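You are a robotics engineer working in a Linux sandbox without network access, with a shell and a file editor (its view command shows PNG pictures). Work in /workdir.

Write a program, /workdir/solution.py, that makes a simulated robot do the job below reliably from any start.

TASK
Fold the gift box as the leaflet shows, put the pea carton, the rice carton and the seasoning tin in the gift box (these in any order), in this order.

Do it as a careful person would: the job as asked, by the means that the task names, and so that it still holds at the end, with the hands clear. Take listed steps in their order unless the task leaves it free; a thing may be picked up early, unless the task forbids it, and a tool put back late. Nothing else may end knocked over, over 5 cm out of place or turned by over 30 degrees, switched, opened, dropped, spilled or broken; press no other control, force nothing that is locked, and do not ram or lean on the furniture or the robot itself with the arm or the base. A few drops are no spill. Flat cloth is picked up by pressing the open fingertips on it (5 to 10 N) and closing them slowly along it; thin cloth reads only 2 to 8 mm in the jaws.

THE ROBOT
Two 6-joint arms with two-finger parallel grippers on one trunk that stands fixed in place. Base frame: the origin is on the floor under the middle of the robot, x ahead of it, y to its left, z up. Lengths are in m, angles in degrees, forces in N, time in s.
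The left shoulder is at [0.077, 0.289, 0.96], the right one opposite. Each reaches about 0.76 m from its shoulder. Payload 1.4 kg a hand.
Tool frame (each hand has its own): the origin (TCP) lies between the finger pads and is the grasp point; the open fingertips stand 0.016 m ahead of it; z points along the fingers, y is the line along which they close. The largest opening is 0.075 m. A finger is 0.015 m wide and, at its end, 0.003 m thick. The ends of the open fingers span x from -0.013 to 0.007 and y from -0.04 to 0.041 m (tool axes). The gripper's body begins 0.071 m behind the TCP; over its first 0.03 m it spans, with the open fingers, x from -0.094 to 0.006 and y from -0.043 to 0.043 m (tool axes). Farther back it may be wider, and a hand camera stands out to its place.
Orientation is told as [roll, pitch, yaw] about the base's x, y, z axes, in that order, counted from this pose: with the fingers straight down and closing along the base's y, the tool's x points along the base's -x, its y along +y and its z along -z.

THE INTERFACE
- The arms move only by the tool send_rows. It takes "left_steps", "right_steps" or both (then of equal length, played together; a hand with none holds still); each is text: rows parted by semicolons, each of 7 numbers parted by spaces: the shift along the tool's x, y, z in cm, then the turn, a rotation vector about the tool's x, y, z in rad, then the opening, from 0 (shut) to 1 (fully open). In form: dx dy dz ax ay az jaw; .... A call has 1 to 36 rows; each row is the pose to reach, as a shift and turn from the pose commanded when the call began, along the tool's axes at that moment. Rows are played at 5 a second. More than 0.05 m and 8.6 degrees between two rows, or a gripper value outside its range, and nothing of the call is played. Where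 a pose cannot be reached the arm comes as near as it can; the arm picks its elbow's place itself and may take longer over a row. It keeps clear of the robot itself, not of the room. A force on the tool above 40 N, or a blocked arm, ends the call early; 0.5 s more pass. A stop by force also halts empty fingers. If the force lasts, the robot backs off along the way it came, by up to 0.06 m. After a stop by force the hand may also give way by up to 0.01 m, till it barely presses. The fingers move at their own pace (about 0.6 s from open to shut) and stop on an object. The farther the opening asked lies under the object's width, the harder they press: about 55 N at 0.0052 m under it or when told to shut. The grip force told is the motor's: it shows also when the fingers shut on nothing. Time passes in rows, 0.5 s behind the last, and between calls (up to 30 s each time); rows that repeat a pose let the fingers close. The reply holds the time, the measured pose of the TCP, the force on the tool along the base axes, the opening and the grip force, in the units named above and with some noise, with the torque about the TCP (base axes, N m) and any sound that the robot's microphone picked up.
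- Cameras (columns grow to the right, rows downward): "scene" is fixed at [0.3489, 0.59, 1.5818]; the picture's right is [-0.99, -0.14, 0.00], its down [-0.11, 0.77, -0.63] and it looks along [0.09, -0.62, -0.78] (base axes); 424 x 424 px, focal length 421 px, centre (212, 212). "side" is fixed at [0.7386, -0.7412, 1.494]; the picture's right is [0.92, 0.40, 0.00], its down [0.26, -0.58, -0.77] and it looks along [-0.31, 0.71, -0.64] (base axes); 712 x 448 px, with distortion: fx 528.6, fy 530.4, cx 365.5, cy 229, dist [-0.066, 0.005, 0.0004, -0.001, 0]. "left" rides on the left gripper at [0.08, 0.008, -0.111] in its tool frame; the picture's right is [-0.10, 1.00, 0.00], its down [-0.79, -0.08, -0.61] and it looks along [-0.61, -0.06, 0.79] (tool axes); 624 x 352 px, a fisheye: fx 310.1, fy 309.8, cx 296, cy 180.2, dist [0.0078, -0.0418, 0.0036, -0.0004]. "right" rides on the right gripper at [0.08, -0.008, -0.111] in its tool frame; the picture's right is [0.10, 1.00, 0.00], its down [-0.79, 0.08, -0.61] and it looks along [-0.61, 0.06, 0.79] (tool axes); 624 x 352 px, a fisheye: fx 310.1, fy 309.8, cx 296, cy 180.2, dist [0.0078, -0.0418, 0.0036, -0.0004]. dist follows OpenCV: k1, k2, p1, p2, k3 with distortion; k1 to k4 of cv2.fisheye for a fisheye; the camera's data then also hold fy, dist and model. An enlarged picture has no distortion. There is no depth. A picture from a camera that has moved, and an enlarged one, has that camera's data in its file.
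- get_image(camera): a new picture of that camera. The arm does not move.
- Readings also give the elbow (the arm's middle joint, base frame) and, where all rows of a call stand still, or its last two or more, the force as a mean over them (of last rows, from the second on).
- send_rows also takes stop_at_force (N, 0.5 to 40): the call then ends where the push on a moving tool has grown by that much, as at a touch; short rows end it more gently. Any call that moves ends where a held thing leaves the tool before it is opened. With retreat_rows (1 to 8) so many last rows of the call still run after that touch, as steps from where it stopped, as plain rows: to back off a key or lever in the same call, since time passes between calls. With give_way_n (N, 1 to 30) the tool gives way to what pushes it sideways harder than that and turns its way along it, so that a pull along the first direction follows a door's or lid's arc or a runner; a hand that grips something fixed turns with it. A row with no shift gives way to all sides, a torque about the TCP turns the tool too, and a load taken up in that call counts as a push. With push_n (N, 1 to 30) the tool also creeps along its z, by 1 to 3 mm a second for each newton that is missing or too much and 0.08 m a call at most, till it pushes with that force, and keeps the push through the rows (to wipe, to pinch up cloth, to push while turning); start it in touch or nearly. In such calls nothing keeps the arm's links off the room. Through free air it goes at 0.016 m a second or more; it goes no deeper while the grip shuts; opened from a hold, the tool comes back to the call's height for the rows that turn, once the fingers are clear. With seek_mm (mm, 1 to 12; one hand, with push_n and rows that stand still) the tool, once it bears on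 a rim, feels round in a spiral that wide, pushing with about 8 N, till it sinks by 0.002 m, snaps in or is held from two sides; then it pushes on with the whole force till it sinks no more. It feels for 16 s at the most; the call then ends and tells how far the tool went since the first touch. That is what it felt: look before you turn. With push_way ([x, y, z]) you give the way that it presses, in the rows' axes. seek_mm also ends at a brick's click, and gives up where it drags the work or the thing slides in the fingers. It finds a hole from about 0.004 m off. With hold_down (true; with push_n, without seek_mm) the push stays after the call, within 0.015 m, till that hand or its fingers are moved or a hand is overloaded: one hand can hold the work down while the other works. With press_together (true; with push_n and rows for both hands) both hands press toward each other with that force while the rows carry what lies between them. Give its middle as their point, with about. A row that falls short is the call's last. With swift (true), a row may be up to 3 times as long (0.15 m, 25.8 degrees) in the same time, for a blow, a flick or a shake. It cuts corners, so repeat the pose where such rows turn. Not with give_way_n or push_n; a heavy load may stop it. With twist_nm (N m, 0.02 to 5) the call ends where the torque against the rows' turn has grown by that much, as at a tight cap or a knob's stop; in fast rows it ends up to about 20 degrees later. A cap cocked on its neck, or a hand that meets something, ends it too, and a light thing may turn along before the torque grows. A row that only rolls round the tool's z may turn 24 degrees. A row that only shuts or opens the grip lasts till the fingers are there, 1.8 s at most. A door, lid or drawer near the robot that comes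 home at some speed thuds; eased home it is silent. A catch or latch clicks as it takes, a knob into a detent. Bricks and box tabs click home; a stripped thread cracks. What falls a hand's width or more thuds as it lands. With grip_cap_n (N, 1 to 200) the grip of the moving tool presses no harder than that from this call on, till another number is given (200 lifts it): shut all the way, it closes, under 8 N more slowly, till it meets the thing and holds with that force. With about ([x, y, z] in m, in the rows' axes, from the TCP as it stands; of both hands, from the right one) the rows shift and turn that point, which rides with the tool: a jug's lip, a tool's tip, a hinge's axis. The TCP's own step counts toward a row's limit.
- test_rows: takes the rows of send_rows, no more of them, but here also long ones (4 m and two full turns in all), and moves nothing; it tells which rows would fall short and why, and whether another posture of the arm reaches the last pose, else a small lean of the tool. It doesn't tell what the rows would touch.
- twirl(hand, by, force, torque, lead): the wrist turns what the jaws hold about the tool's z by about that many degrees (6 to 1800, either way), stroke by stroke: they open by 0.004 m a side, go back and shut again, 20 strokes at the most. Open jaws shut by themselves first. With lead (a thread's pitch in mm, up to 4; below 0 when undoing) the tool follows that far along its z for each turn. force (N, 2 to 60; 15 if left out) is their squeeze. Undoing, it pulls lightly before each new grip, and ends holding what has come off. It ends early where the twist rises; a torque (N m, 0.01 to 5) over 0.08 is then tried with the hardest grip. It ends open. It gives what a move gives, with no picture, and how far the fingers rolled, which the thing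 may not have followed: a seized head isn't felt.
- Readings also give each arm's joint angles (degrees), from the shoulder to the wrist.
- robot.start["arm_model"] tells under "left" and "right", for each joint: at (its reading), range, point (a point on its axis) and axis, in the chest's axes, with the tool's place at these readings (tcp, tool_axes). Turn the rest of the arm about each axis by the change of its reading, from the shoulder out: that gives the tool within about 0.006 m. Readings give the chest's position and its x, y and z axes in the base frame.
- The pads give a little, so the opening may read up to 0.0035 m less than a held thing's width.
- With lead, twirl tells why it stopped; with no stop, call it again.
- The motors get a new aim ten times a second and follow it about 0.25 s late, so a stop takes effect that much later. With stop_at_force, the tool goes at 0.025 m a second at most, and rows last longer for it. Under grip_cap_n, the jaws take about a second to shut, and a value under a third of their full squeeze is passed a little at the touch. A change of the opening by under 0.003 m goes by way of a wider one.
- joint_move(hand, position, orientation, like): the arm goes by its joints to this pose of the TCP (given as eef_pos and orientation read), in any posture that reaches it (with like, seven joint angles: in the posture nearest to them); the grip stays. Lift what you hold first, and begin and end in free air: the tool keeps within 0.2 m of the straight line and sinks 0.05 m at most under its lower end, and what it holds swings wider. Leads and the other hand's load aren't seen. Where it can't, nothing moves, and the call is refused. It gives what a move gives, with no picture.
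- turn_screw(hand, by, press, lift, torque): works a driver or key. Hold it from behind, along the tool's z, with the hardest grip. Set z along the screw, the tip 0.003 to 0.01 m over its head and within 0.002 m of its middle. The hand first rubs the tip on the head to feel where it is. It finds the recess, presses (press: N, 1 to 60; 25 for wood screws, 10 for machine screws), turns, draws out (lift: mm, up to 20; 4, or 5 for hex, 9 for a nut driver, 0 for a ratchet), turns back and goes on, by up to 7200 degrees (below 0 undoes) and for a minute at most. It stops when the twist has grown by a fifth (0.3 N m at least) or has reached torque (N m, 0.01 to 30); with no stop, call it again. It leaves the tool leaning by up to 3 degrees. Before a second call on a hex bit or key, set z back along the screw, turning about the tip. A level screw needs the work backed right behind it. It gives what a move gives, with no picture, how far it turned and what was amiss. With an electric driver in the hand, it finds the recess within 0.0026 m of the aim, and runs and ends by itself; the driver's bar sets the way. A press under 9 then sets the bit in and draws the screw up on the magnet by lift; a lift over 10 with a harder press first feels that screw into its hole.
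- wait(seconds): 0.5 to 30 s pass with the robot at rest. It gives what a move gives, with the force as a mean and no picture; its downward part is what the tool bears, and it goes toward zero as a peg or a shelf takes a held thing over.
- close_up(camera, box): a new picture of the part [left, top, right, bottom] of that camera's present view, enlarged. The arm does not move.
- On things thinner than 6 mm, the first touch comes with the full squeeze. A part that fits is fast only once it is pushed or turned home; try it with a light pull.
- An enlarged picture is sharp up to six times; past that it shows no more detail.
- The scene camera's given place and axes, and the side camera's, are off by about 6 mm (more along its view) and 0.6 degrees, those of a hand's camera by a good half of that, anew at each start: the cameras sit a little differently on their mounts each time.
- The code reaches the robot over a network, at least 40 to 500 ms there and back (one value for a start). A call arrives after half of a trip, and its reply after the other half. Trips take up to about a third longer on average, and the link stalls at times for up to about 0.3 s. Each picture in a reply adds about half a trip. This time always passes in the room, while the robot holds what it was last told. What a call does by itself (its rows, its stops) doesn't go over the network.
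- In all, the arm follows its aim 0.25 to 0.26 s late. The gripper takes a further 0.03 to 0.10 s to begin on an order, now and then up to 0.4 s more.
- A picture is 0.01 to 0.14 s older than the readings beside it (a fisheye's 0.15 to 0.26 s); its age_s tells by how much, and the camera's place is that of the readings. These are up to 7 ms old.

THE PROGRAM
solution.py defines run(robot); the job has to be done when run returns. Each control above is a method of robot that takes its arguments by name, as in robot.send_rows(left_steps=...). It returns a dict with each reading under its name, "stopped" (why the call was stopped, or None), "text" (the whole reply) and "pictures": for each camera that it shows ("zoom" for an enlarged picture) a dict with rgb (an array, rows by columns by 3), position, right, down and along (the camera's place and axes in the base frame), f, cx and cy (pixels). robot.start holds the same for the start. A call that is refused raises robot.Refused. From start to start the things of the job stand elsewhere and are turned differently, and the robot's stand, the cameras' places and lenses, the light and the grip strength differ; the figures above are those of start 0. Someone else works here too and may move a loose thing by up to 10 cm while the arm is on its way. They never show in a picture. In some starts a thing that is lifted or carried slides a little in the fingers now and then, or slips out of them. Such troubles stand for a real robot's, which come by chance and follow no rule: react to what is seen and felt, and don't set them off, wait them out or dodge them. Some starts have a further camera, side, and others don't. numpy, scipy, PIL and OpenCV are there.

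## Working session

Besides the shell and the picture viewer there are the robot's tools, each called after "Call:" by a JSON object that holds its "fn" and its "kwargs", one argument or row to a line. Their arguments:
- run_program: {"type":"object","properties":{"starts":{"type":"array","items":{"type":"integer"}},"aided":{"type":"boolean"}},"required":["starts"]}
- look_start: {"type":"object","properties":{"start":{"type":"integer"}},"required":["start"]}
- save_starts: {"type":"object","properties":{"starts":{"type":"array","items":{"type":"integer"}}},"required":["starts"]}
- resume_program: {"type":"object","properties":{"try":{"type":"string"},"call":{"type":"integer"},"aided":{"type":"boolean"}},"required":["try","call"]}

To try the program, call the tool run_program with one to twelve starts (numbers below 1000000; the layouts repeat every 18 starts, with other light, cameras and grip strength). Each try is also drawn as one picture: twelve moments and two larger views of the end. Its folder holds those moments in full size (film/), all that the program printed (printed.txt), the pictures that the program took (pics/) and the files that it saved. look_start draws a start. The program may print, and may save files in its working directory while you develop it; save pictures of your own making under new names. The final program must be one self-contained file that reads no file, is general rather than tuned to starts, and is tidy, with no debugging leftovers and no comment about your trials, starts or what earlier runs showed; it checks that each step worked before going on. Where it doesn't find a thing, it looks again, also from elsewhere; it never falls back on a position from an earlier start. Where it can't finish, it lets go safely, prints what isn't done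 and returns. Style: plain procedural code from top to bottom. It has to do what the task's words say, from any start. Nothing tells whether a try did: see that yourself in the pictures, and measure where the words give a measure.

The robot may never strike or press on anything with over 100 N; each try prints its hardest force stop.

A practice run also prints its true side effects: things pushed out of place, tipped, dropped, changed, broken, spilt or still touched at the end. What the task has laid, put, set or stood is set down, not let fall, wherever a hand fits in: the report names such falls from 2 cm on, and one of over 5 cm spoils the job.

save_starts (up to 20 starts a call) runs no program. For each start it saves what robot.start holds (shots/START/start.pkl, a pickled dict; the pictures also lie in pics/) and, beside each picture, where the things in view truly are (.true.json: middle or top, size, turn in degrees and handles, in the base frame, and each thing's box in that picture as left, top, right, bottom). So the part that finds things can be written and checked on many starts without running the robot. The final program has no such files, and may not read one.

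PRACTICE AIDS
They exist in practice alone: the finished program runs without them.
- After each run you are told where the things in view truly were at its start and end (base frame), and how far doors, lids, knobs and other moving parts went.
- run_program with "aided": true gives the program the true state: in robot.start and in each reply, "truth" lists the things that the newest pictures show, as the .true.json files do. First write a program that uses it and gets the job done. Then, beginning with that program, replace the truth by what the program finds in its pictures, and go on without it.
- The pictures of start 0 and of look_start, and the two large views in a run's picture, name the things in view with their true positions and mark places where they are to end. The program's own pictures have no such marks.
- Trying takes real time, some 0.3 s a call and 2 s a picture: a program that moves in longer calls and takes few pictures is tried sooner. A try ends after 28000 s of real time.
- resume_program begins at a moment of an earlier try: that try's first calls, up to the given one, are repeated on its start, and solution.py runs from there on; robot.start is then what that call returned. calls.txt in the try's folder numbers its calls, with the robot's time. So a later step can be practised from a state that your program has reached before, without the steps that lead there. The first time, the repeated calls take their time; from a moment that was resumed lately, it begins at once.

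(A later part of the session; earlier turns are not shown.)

View /workdir/runs/077_start120/film.png

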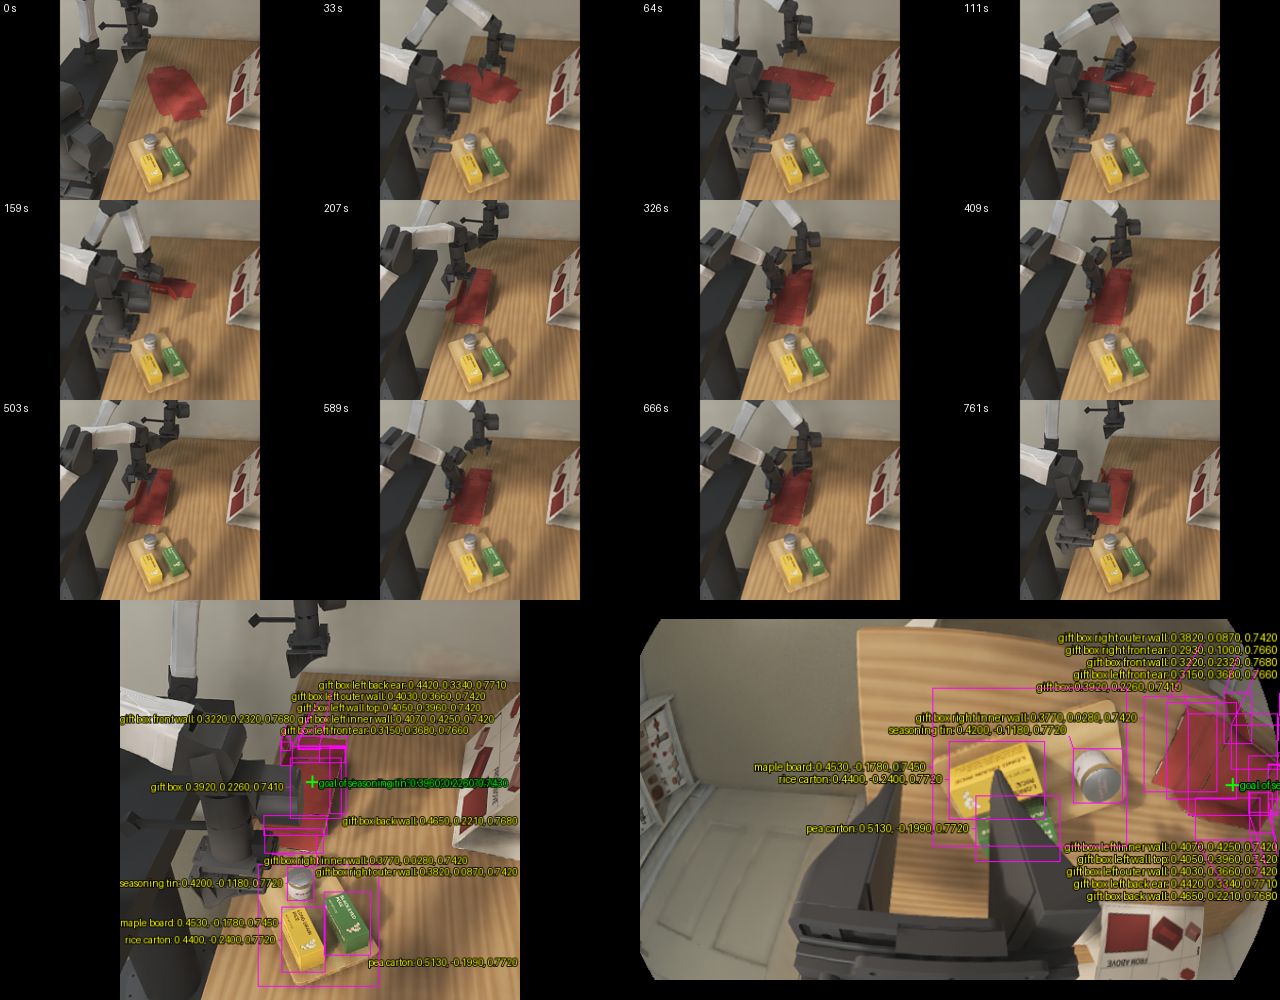

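```bash
cd /workdir && cat runs/077_start120/printed.txt; ls runs/077_start120/pics | grep png | tr '\n' ' '; echo; sed -n '150,520p' runs/077_start120/calls.txt | cut -c1-110 | awk 'NR%1==0' | grep -v send_rows | head -80
```

```text
Stopped: an ear does not stay in. Not done: the folding of the box, the pea carton, the rice carton, the seasoning tin.
000_left.png 000_right.png 000_scene.png 000_side.png 002_left.png 003_scene.png 004_side.png 007_left.png 010_left.png 013_right.png 018_left.png 035_left.png 038_left.png 039_scene.png 040_side.png 043_left.png 047_left.png 060_left.png 064_left.png 067_left.png 080_left.png 098_left.png 102_left.png 115_left.png 132_left.png 136_left.png 152_right.png 155_right.png 156_scene.png 157_side.png 160_right.png 162_right.png 163_scene.png 164_side.png 167_right.png 178_left.png 196_left.png 208_left.png 220_left.png 232_left.png 244_left.png 256_left.png 277_right.png 279_right.png 281_scene.png 282_side.png 285_right.png 287_right.png 288_scene.png 289_side.png 292_right.png 302_left.png 314_left.png 326_left.png 337_left.png 349_left.png 361_left.png 372_left.png 393_right.png 395_right.png 396_scene.png 397_side.png 400_right.png 402_right.png 403_scene.png 404_side.png 414_left.png 426_left.png 437_left.png 449_left.png 460_left.png 472_left.png 483_left.png 504_right.png 506_right.png 507_scene.png 508_side.png 518_left.png 529_left.png 541_left.png 552_left.png 564_left.png 575_left.png 586_left.png 
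150 223.2 s wait
151 223.4 s get_image
152 225.4 s joint_move
158 243.9 s wait
165 256.6 s joint_move
166 257.9 s wait
167 258.1 s get_image
168 260.9 s joint_move
176 272.4 s joint_move
177 273.8 s wait
178 274.0 s get_image
179 276.7 s joint_move
187 287.3 s joint_move
188 288.6 s wait
189 288.9 s get_image
190 291.4 s joint_move
198 302.1 s joint_move
199 303.4 s wait
200 303.6 s get_image
201 306.1 s joint_move
209 316.7 s joint_move
210 318.0 s wait
211 318.2 s get_image
212 320.7 s joint_move
220 331.3 s joint_move
221 332.7 s wait
222 332.9 s get_image
223 335.5 s joint_move
236 352.3 s joint_move
237 353.9 s joint_move
238 355.0 s joint_move
240 357.9 s joint_move
241 359.2 s wait
242 359.4 s get_image
243 361.0 s wait
244 361.2 s get_image
245 361.6 s get_image
246 361.9 s get_image
247 363.2 s joint_move
248 364.5 s wait
249 364.7 s get_image
250 366.4 s wait
251 366.6 s get_image
252 367.1 s get_image
253 367.4 s get_image
254 368.9 s joint_move
255 370.2 s wait
256 370.4 s get_image
257 372.1 s joint_move
264 382.2 s joint_move
265 383.5 s wait
266 383.7 s get_image
267 386.2 s joint_move
275 396.8 s joint_move
276 398.1 s wait
277 398.3 s get_image
278 400.6 s joint_move
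286 410.5 s joint_move
287 411.8 s wait
288 412.0 s get_image
289 414.4 s joint_move
297 424.5 s joint_move
298 425.8 s wait
299 426.1 s get_image
300 428.5 s joint_move
308 439.1 s joint_move
309 440.4 s wait
310 440.6 s get_image
311 443.2 s joint_move
319 453.7 s joint_move
320 455.0 s wait
321 455.2 s get_image
322 457.6 s joint_move
330 468.2 s joint_move
331 469.5 s wait
332 469.7 s get_image
333 472.1 s joint_move
346 488.5 s joint_move
347 490.1 s joint_move
348 491.3 s joint_move
```

```bash
cd /workdir && python3 -c "
from PIL import Image
import glob
n=['178','196','208','220','302','314','414','586']
ims=[Image.open('runs/077_start120/pics/%s_left.png'%k) for k in n]
W,H=ims[0].size
M=Image.new('RGB',(W*2,H*4))
for i,im in enumerate(ims): M.paste(im,((i%2)*W,(i//2)*H))
M.save('/tmp/m120.png')
"; sed -n '120,200p' runs/077_start120/calls.txt | cut -c1-200
```

```text
120 191.2 s send_rows
121 192.2 s send_rows
122 193.3 s send_rows
123 194.7 s send_rows
124 196.0 s joint_move
125 197.5 s joint_move
126 198.8 s wait
127 199.0 s get_image
128 200.7 s wait
129 200.9 s get_image
130 201.3 s get_image
131 201.6 s get_image
132 202.9 s joint_move
133 204.2 s wait
134 204.5 s get_image
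135 206.2 s wait
136 206.4 s get_image
137 206.8 s get_image
138 207.1 s get_image
139 208.6 s joint_move
140 210.0 s wait
141 210.2 s get_image
142 211.9 s joint_move
143 213.0 s send_rows
144 214.3 s send_rows
145 215.3 s send_rows
146 216.6 s send_rows
147 219.3 s send_rows
148 220.5 s send_rows
149 221.9 s joint_move
150 223.2 s wait
151 223.4 s get_image
152 225.4 s joint_move
153 226.9 s send_rows
154 228.2 s send_rows
155 229.2 s send_rows
156 230.9 s send_rows
157 237.2 s send_rows
158 243.9 s wait
159 247.3 s send_rows
160 249.8 s send_rows
161 251.3 s send_rows
162 252.5 s send_rows
163 253.8 s send_rows
164 255.1 s send_rows
165 256.6 s joint_move
166 257.9 s wait
167 258.1 s get_image
168 260.9 s joint_move
169 262.4 s send_rows
170 263.7 s send_rows
171 264.6 s send_rows
172 266.7 s send_rows
173 267.9 s send_rows
174 269.2 s send_rows
175 270.5 s send_rows
176 272.4 s joint_move
177 273.8 s wait
178 274.0 s get_image
179 276.7 s joint_move
180 278.2 s send_rows
181 279.5 s send_rows
182 280.4 s send_rows
183 281.9 s send_rows
184 283.0 s send_rows
185 284.4 s send_rows
186 285.5 s send_rows
187 287.3 s joint_move
188 288.6 s wait
189 288.9 s get_image
190 291.4 s joint_move
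191 292.9 s send_rows
192 294.2 s send_rows
193 295.1 s send_rows
194 296.7 s send_rows
195 297.8 s send_rows
196 299.1 s send_rows
197 300.5 s send_rows
198 302.1 s joint_move
199 303.4 s wait
200 303.6 s get_image
```

View /tmp/m120.png

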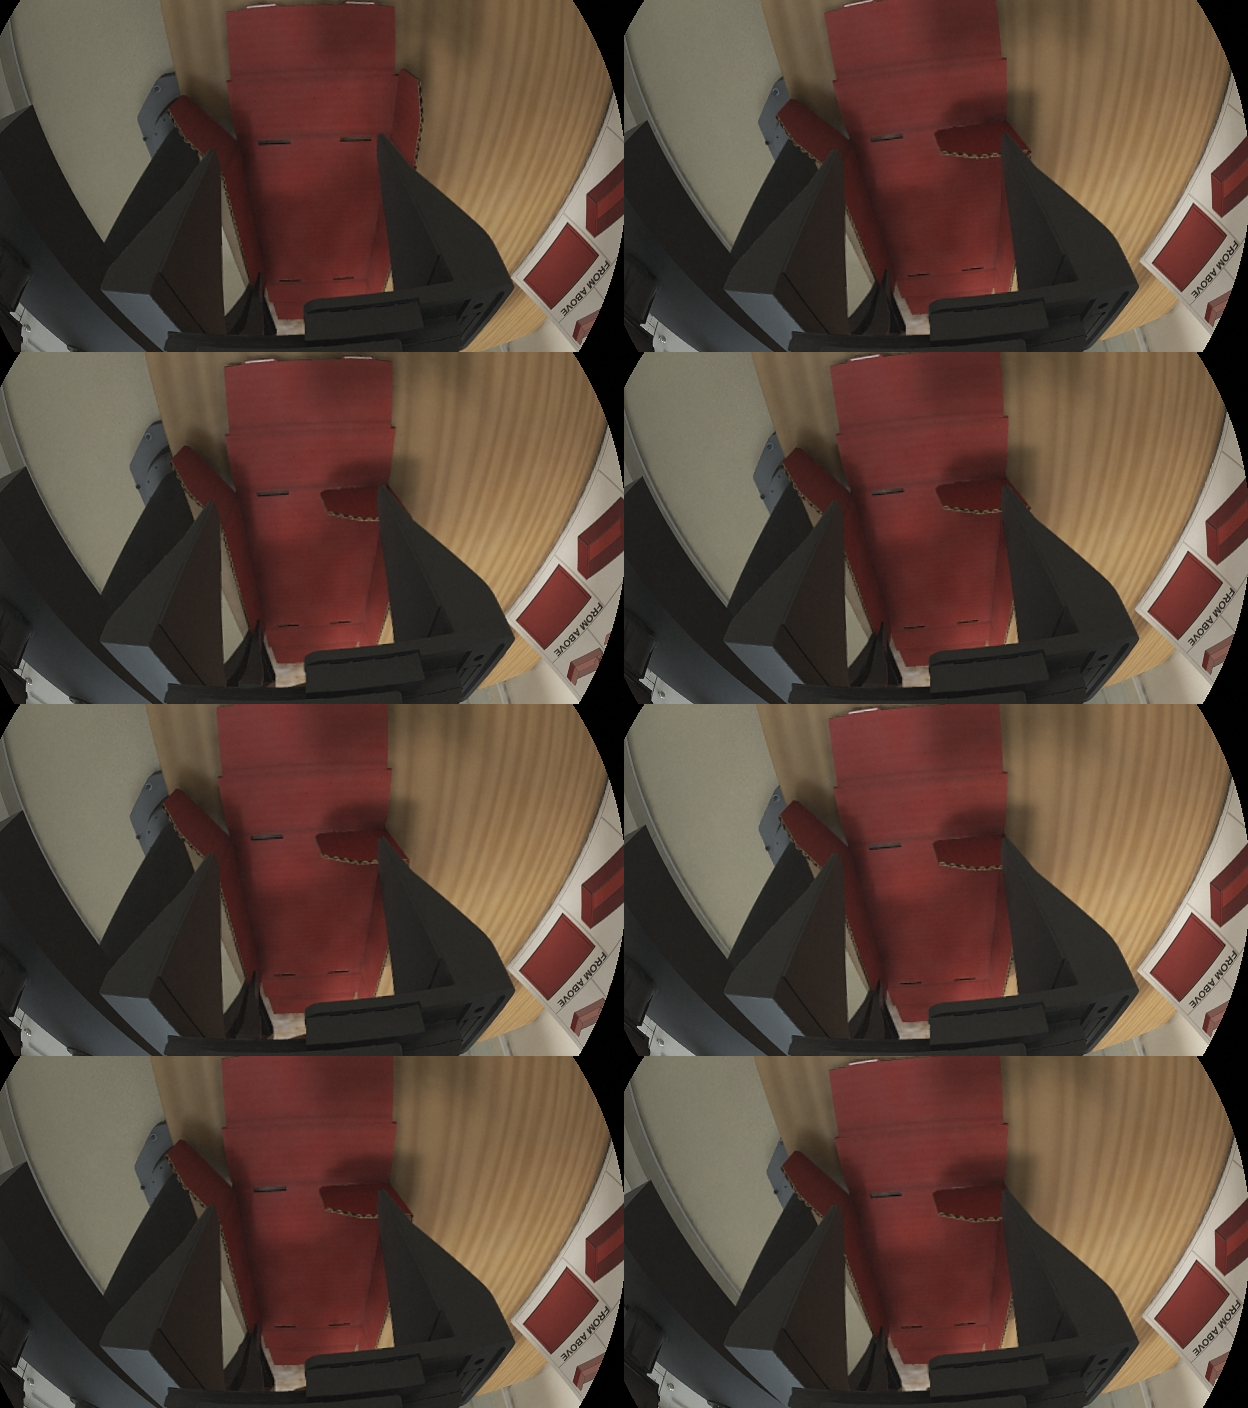

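```bash
cd /workdir && ls src; cat src/a_*.py; cat mk.sh; cat src/z_dbg.py
```

```text
a_base.py
b_model.py
c_drag.py
d_walls.py
e_ends.py
f_goods.py
g_main.py
state.py
x1.py
x2.py
x3.py
x4.py
x5.py
x6.py
x7.py
x8.py
x9.py
z_dbg.py
"""Fold the gift box as its leaflet shows, then set the two cartons and the tin in it.

Lengths are in mm, angles in degrees, poses are 4 x 4 matrices. The box frame lies on the table
under the middle of the box's floor, with Y along the box and Z up.
"""
from contextlib import suppress
from types import SimpleNamespace

import cv2
import numpy as np
from scipy.spatial.transform import Rotation

HANDS = ('left', 'right')
OPEN = 75.0                                     # widest opening of the jaws
TIP = np.array([0.0, 0.0, 16.0])                # between the fingertips, in the tool frame
UP = np.array([0.0, 0.0, 1.0])
DOWN = np.diag([-1.0, 1.0, -1.0])               # tool axes at roll = pitch = yaw = 0
JOINTS = [0, 1, 3, 4, 5, 6]                     # the joints that move, of the seven that are read
STIFFNESS = np.array([80, 80, 80, 10, 10, 10])  # of those joints, N m / rad

S = SimpleNamespace()                           # the robot and what is known of the scene
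inv = np.linalg.inv


class Trouble(Exception):
    """A step did not work, even after retries."""


# ---------------------------------------------------------------- geometry

def vec(*values):
    return np.array(values, float)


def sin(angle):
    return np.sin(np.radians(angle))


def cos(angle):
    return np.cos(np.radians(angle))


def wrap(angle, period=360):
    return (angle + period / 2) % period - period / 2


def spin(axis, angle):
    """Rotation matrix about 'x', 'y' or 'z'."""
    i, j = {'x': (1, 2), 'y': (2, 0), 'z': (0, 1)}[axis]
    R = np.eye(3)
    R[i, i] = R[j, j] = cos(angle)
    R[j, i], R[i, j] = sin(angle), -sin(angle)
    return R


def frame(R=None, p=(0, 0, 0)):
    T = np.eye(4)
    T[:3, 3] = p
    if R is not None:
        T[:3, :3] = R
    return T


def shift(x=0, y=0, z=0):
    return frame(p=(x, y, z))


def turn(axis, angle):
    return frame(spin(axis, angle))


def apply(T, points):
    return np.asarray(points, float) @ T[:3, :3].T + T[:3, 3]


def about(R, pivot):
    return frame(R, pivot - R @ pivot)


def rotvec(R):
    return Rotation.from_matrix(R).as_rotvec(degrees=True)


def rotmat(v):
    return Rotation.from_rotvec(v, degrees=True).as_matrix()


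def heading(T):
    """Direction of a level frame's Y axis, counted from the base's x."""
    return np.degrees(np.arctan2(T[1, 1], T[0, 1]))


def level_frame(x, y, direction):
    return frame(spin('z', direction - 90), (x, y, S.table))


# ---------------------------------------------------------------- arm model

def forward(hand, q):
    """Tool pose and Jacobian (mm and rad for each rad) at these joint angles."""
    model = S.model[hand]
    T = shift(*S.chest)
    points, axes = [], []
    for joint, angle in zip(JOINTS, q):
        point, axis = 1000 * vec(*model['point'][joint]), vec(*model['axis'][joint])
        axis /= np.linalg.norm(axis)
        points.append(apply(T, point))
        axes.append(T[:3, :3] @ axis)
        T = T @ about(rotmat(axis * (angle - model['at'][joint])), point)
    T = T @ frame(rotmat(rotvec(np.array(model['tool_axes']).T)), 1000 * vec(*model['tcp']))
    return T, np.vstack([np.cross(axes, T[:3, 3] - points).T, np.transpose(axes)])


def joints_for(hand, T):
    q = vec(*S.reply[hand + '_joint angles'])[JOINTS]
    q[2] = max(q[2], 35)        # from a straight elbow the search may bend it the wrong way
    scale = vec(.001, .001, .001, 1, 1, 1)
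    for _ in range(40):
        now, J = forward(hand, q)
        error = np.r_[T[:3, 3] - now[:3, 3], np.radians(rotvec(T[:3, :3] @ now[:3, :3].T))] * scale
        if np.abs(error).max() < 1e-5:
            break
        J = J * scale[:, None]
        step = np.degrees(np.linalg.solve(J.T @ J + 1e-5 * np.eye(6), J.T @ error))
        q += step * min(1, 20 / np.abs(step).max())
    return q


def room(hand, *poses):
    """The least distance of a joint from its limits in these poses; below 0 if out of reach or at the trunk."""
    limits, least = np.array(S.model[hand]['range'])[JOINTS], 99
    for T in poses:
        q = joints_for(hand, T)
        if np.abs(forward(hand, q)[0] - T).max() > 0.05:
            return -99
        camera, wrist = apply(T, [(80, 0, -111), (-44, 0, -131)])[:, 0]
        least = min(least, *wrap(q) - limits[:, 0], *limits[:, 1] - wrap(q), camera - 180, wrist - 230)
    return least


def loaded(hand, T, force, at=TIP):
    """The command that makes the soft arm, standing at T, exert this force at a point of the tool."""
    q = joints_for(hand, T)
    torque = forward(hand, q)[1].T @ np.r_[force, np.cross(T[:3, :3] @ at, force)] / 1000
    return forward(hand, q + np.degrees(torque / STIFFNESS))[0]


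# ---------------------------------------------------------------- moving

def measured(hand):
    R = Rotation.from_euler('xyz', S.reply[hand + '_orientation'], degrees=True).as_matrix()
    return frame(R @ DOWN, 1000 * vec(*S.reply[hand + '_eef_pos']))


def opening(hand):
    return 1000 * S.reply[hand + '_opening']


def take_reply(reply):
    S.reply = reply
    dbg_reply(reply)
    S.clicks += sum(line.count('click') for line in reply['text'].splitlines() if line.startswith('heard'))
    if reply.get('stopped'):
        S.aim = {hand: measured(hand) for hand in HANDS}
    return reply.get('stopped')


def wait(seconds):
    take_reply(S.robot.wait(seconds=seconds))


def halfway(hand, T):
    q = (vec(*S.reply[hand + '_joint angles'])[JOINTS] + wrap(joints_for(hand, T))) / 2
    return frame(forward(hand, q)[0][:3, :3], (measured(hand)[:3, 3] + T[:3, 3]) / 2)


def travel(hand, goal, may_split=True):
    """Through free air, by the joints. The hand leans about its fingertips where the pose is out of reach."""
    leans = [vec(x, y, 0) for x in range(-30, 31, 10) for y in range(-30, 31, 10)]
    for lean in sorted(leans, key=np.linalg.norm):
        T = about(rotmat(lean), apply(goal, TIP)) @ goal
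        if room(hand, T) > 1:
            angles = Rotation.from_matrix(T[:3, :3] @ DOWN).as_euler('xyz', degrees=True)
            try:
                reply = S.robot.joint_move(hand=hand, position=(T[:3, 3] / 1000).tolist(), orientation=angles.tolist())
            except S.robot.Refused:
                dbg('refused %s %s %s room %.0f' % (hand, T[:3, 3], angles, room(hand, T)))
                if may_split:
                    travel(hand, halfway(hand, T), False)
                    return travel(hand, goal, False)
                continue
            if lean.any(): dbg('leaned %s %s' % (lean, T[:3, 3]))  # dbg
            S.aim[hand] = T
            return take_reply(reply)
    raise Trouble('the %s hand cannot get where it should' % hand)


def move(hand, *poses, jaw=None, step=25, rate=7, rest=0, **options):
    """Straight through these poses, in rows of at most step mm and rate degrees. Tells why it stopped.

    jaw is one opening, or one for each pose."""
    poses = poses or [S.aim[hand]]
    rows, last = [], S.aim[hand]
    for T, width in zip(poses, np.broadcast_to(S.jaw[hand] if jaw is None else jaw, len(poses))):
        way, twist = T[:3, 3] - last[:3, 3], rotvec(last[:3, :3].T @ T[:3, :3])
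        count = int(max(np.linalg.norm(way) / step, np.linalg.norm(twist) / rate) - 1e-6) + 1
        rows += [(frame(last[:3, :3] @ rotmat(twist * k / count), last[:3, 3] + way * k / count), width)
                 for k in range(1, count + 1)]
        last = T
    rows += rows[-1:] * rest
    for first in range(0, len(rows), 36):
        part = rows[first:first + 36]
        steps = [(inv(S.aim[hand]) @ T, width) for T, width in part]
        text = ';'.join(' '.join('%.4f' % v for v in (*D[:3, 3] / 10, *np.radians(rotvec(D[:3, :3])), width / OPEN))
                        for D, width in steps)
        S.aim[hand], S.jaw[hand] = part[-1]
        stopped = take_reply(S.robot.send_rows(**{hand + '_steps': text}, **options))
        if stopped:
            return stopped
    return None


def arrive(hand, T, **options):
    """Move to T in free air and take out what the soft joints lag behind."""
    stopped = move(hand, T, **options)
    if not stopped:
        now = measured(hand)
        way, twist = T[:3, 3] - now[:3, 3], rotvec(T[:3, :3] @ now[:3, :3].T)
        if 1 < np.linalg.norm(way) < 15:
            stopped = move(hand, frame(rotmat(0.7 * twist) @ T[:3, :3], T[:3, 3] + 0.8 * way))
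    return stopped


def grip(hand, force=200):
    move(hand, jaw=0, grip_cap_n=force)
    return opening(hand)


def spread(hand, width=OPEN):
    if S.jaw[hand] != width:
        move(hand, jaw=width, grip_cap_n=200)


def relax(hand):
    """Take the load off a hand where it stands."""
    move(hand, measured(hand), step=10, rate=3)


def rise(hand, height):
    move(hand, shift(z=height) @ S.aim[hand])


# ---------------------------------------------------------------- poses in the box frame

def axes(closing, lean=0, pitch=0):
    """Fingers down with the tool's y heading this way from the box's X; lean lifts the +y finger."""
    return spin('z', closing - 90) @ spin('x', lean) @ DOWN @ spin('y', pitch)


def finger(side, width):
    """The inner face of one fingertip, in the tool frame."""
    return TIP + vec(0, side * width / 2, 0)


def command(hand, T):
    """What the arm has to read when its tool truly is at T."""
    return frame(S.tilt[hand].T @ T[:3, :3], apply(T, TIP) + UP * S.height_error[hand]) @ shift(*-TIP)


def actual(hand):
    """Where the tool truly is."""
    T = measured(hand)
    return frame(S.tilt[hand] @ T[:3, :3], apply(T, TIP) - UP * S.height_error[hand]) @ shift(*-TIP)


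def in_box(hand):
    return inv(S.box) @ actual(hand)


def pose(hand, point, R, at=TIP, force=None):
    """The command that puts a point of the tool at a point of the box frame, pressing with a force."""
    T = command(hand, S.box @ frame(R, point) @ shift(*-at))
    return T if force is None else loaded(hand, T, S.box[:3, :3] @ force, at)


def press(hand, at, force):
    """Press straight down with a point of the tool, from the pose in which the hand now stands."""
    return move(hand, loaded(hand, measured(hand), -UP * force, at), step=6, rate=3, rest=1)


def land(hand, point, R, force, at=TIP):
    """Set both fingertips down, the point between them here, and let the wrist settle on them."""
    arrive(hand, pose(hand, point + UP * 10, R))
    move(hand, pose(hand, point, R), pose(hand, point, R, force=-UP * force), step=6, rate=3)
    press(hand, at, force)
    dbg('land2', hand)
    error = apply(in_box(hand), TIP)[2] - point[2]
    if not -22 < error < 12:
        raise Trouble('the %s hand did not come down where it should' % hand)
    S.height_error[hand] += error
    return in_box(hand)
#!/bin/bash
# mk.sh part... : dev build
cd /workdir; cat src/a_base.py src/b_model.py src/c_drag.py src/d_walls.py src/e_ends.py src/f_goods.py src/g_main.py $(for f in "$@"; do echo src/$f.py; done) src/z_dbg.py > solution.py; python3 -m py_compile solution.py


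import re, pickle
np.set_printoptions(precision=1, suppress=True, linewidth=200)
LOG = open('log.txt', 'w'); LOG2 = open('moves.txt', 'w'); LAST = {}; TR = {}; SEEN = set(); CNT = [0]
def dbg_reply(r):
    if r.get('truth'):
        SEEN.clear()
        for t in r['truth']: TR[t['name']] = t; SEEN.add(t['name'])
    if 'left_eef_pos' in r and r is not S.robot.start:
        CNT[0] += 1
        for h in HANDS:
            if not hasattr(S, 'aim'): break
            if h in LAST and np.abs(LAST[h] - np.r_[measured(h)[:3, 3], opening(h)]).max() < 0.6: continue
            LAST[h] = np.r_[measured(h)[:3, 3], opening(h)]
            D = S.aim[h][:3, 3] - measured(h)[:3, 3]
            print('%5.1f %s at %s rpy %s aim-at %s rot %s F %s M %s o%.1f g%.0f q %s' % (r['time_s'], h[0], measured(h)[:3, 3], vec(*r[h + '_orientation']), D, rotvec(S.aim[h][:3, :3] @ measured(h)[:3, :3].T), vec(*r[h + '_contact_force']), r[h + '_wrist_torque'], opening(h), r[h + '_finger_force'], vec(*r[h + '_joint angles'])[JOINTS].round()), file=LOG2, flush=True)
        ex = [l[:130] for l in r['text'].split('\n') if not re.match(r'(left|right|chest|time|stops)[_ ]', l) and 'as much as was asked' not in l and l.strip()]
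        for l in r['text'].split('\n'):
            if 'as much as was asked' in l: print('      ', l[:200], file=LOG2)
        if ex: print('   !!', ex, file=LOG, flush=True)
def true_angles():
    if 'gift box' not in TR or not hasattr(S, 'box'): return {}
    b = TR['gift box']; flip = 1 if abs(wrap(b['yaw'] - heading(S.box))) < 90 else -1
    out = {}
    for n, t in TR.items():
        if 'now' not in t or not n.startswith('gift box '): continue
        w = n.split()[2:]; e = flip * (1 if 'right' in w else -1); s = flip * (1 if 'front' in w else -1)
        k = ('ear', s, e) if 'ear' in w else ('end', e) if 'outer' in w else ('top', e) if 'top' in w else ('inner', e) if 'inner' in w else ('wall', s)
        out[k] = (t['now'], n in SEEN)
    return out
def nm(k): return k[0][0].replace('e', 'E' if k[0] == 'end' else 'e') + ''.join('+' if v > 0 else '-' for v in k[1:])
def dbg(tag, *hands):
    s = '%4.0f %s' % (S.reply['time_s'], tag)
    for h in hands:
        T = in_box(h); y = T[:3, 1]
        s += ' | %s tip %s lean %.1f F %s o%.1f g%.0f' % (h[0], apply(T, TIP), np.degrees(np.arcsin(y[2])), (S.box[:3, :3].T @ S.reply[h + '_contact_force']).round(), opening(h), S.reply[h + '_finger_force'])
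    if hands and 'gift box' in TR:
        b = TR['gift box']; s += ' | box %s h%.0f t%s ' % ([round(v * 1000) for v in b['centre']], wrap(b['yaw'] - heading(S.box), 180) + heading(S.box), b['tilt'])
        s += ' '.join('%s%s%.0f' % (nm(k), '=' if seen else '?', v) for k, (v, seen) in sorted(true_angles().items()) if abs(v) > 1.5)
    print(s, file=LOG, flush=True)
NF = [0]
def dbg_fit(pic, fit, loose):
    NF[0] += 1; t = true_angles()
    pickle.dump(dict(pic={k: v for k, v in pic.items() if k != 'smooth'}, S={k: v for k, v in vars(S).items() if k != 'robot' and k != 'reply'}, reply={k: v for k, v in S.reply.items() if k != 'pictures'}, loose=loose, truth=t, fit=fit), open('fit%03d.pkl' % NF[0], 'wb'))
    if fit is None: return dbg('fit%d none' % NF[0])
    dbg('fit%d %d/%.3f d%s sd%s ' % (NF[0], fit.matched, fit.misfit, fit.change[:6], fit.doubt[:3]) + ' '.join('%s %.0f~%.0f(%s)' % (nm(k), fit.angles[k], d, '%.0f' % t[k][0] if k in t else '') for k, d in zip(loose, fit.doubt[6:])))
def dbg_snap(name, cam, P=None, r=200):
    if P is None: p = S.robot.get_image(camera=cam); dbg_reply(p); p = p['pictures'][cam]
    else:
        if cam not in S.__dict__.setdefault('dbgcam', {}) or cam in HANDS: S.dbgcam[cam] = {k: v for k, v in prepare(cam, S.robot.get_image(camera=cam)['pictures'][cam]).items() if k != 'smooth'}
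        pic = S.dbgcam[cam]; Q = apply(inv(pic['pose']), P); uv = pixels(pic, Q); w = pic['f'] * r / Q[2]; H, W = pic['rgb'].shape[:2]
        p = S.robot.close_up(camera=cam, box=[int(max(0, uv[0] - w)), int(max(0, uv[1] - w)), int(min(W, uv[0] + w)), int(min(H, uv[1] + w))]); dbg_reply(p); p = p['pictures']['zoom']
    NF[0] += 1; cv2.imwrite('s%03d_%s.png' % (NF[0], name), p['rgb'][:, :, ::-1])
def dbg_true_box(want):
    b = TR['gift box']; S.box = level_frame(b['centre'][0] * 1000, b['centre'][1] * 1000, wrap(b['yaw'] - want, 180) + want)
def dbg_save():
    NF[0] += 1; dbg('SAVE state%03d' % NF[0])
    pickle.dump({k: v for k, v in vars(S).items() if k not in ('robot', 'reply', 'dbgcam')}, open('state%03d.pkl' % NF[0], 'wb'))
def dbg_load(blob):
    import base64; vars(S).update(pickle.loads(base64.b64decode(blob)))
def dbg_good(pic, name, place, match):
    NF[0] += 1; t = TR.get(name)
    s = 'good%d %s match %.2f' % (NF[0], name[:4], match)
    if place is not None:
        s += ' at %s yaw %.0f' % (place[:3, 3], heading(place) - 90)
        if t: s += ' err %s %.0f%s' % (place[:3, 3] - 1000 * vec(*t['centre']), wrap(heading(place) - 90 - t['yaw'], 180), '' if name in SEEN else '?')
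    dbg(s)
    im = pic['rgb'][:, :, ::-1].copy(); im[pic['hidden']] //= 2
    for mask, col in ((pic[name], (255, 0, 0)), (None if place is None else shadow(pic, apply(place, corners(name))), (255, 0, 255))):
        if mask is not None: cv2.drawContours(im, cv2.findContours(mask.astype(np.uint8), cv2.RETR_LIST, cv2.CHAIN_APPROX_NONE)[0], -1, col, 1)
    cv2.putText(im, '%.2f' % match, (5, 340), 0, 0.7, (0, 255, 255), 2); cv2.imwrite('g%03d.png' % NF[0], im)
    pickle.dump(dict(pic={k: v for k, v in pic.items() if k in ('rgb', 'position', 'right', 'down', 'along', 'f', 'fy', 'cx', 'cy', 'dist', 'model')}, S={k: v for k, v in vars(S).items() if k not in ('robot', 'reply', 'dbgcam')}, reply={k: v for k, v in S.reply.items() if k != 'pictures'}, name=name, truth=t), open('good%03d.pkl' % NF[0], 'wb'))
```

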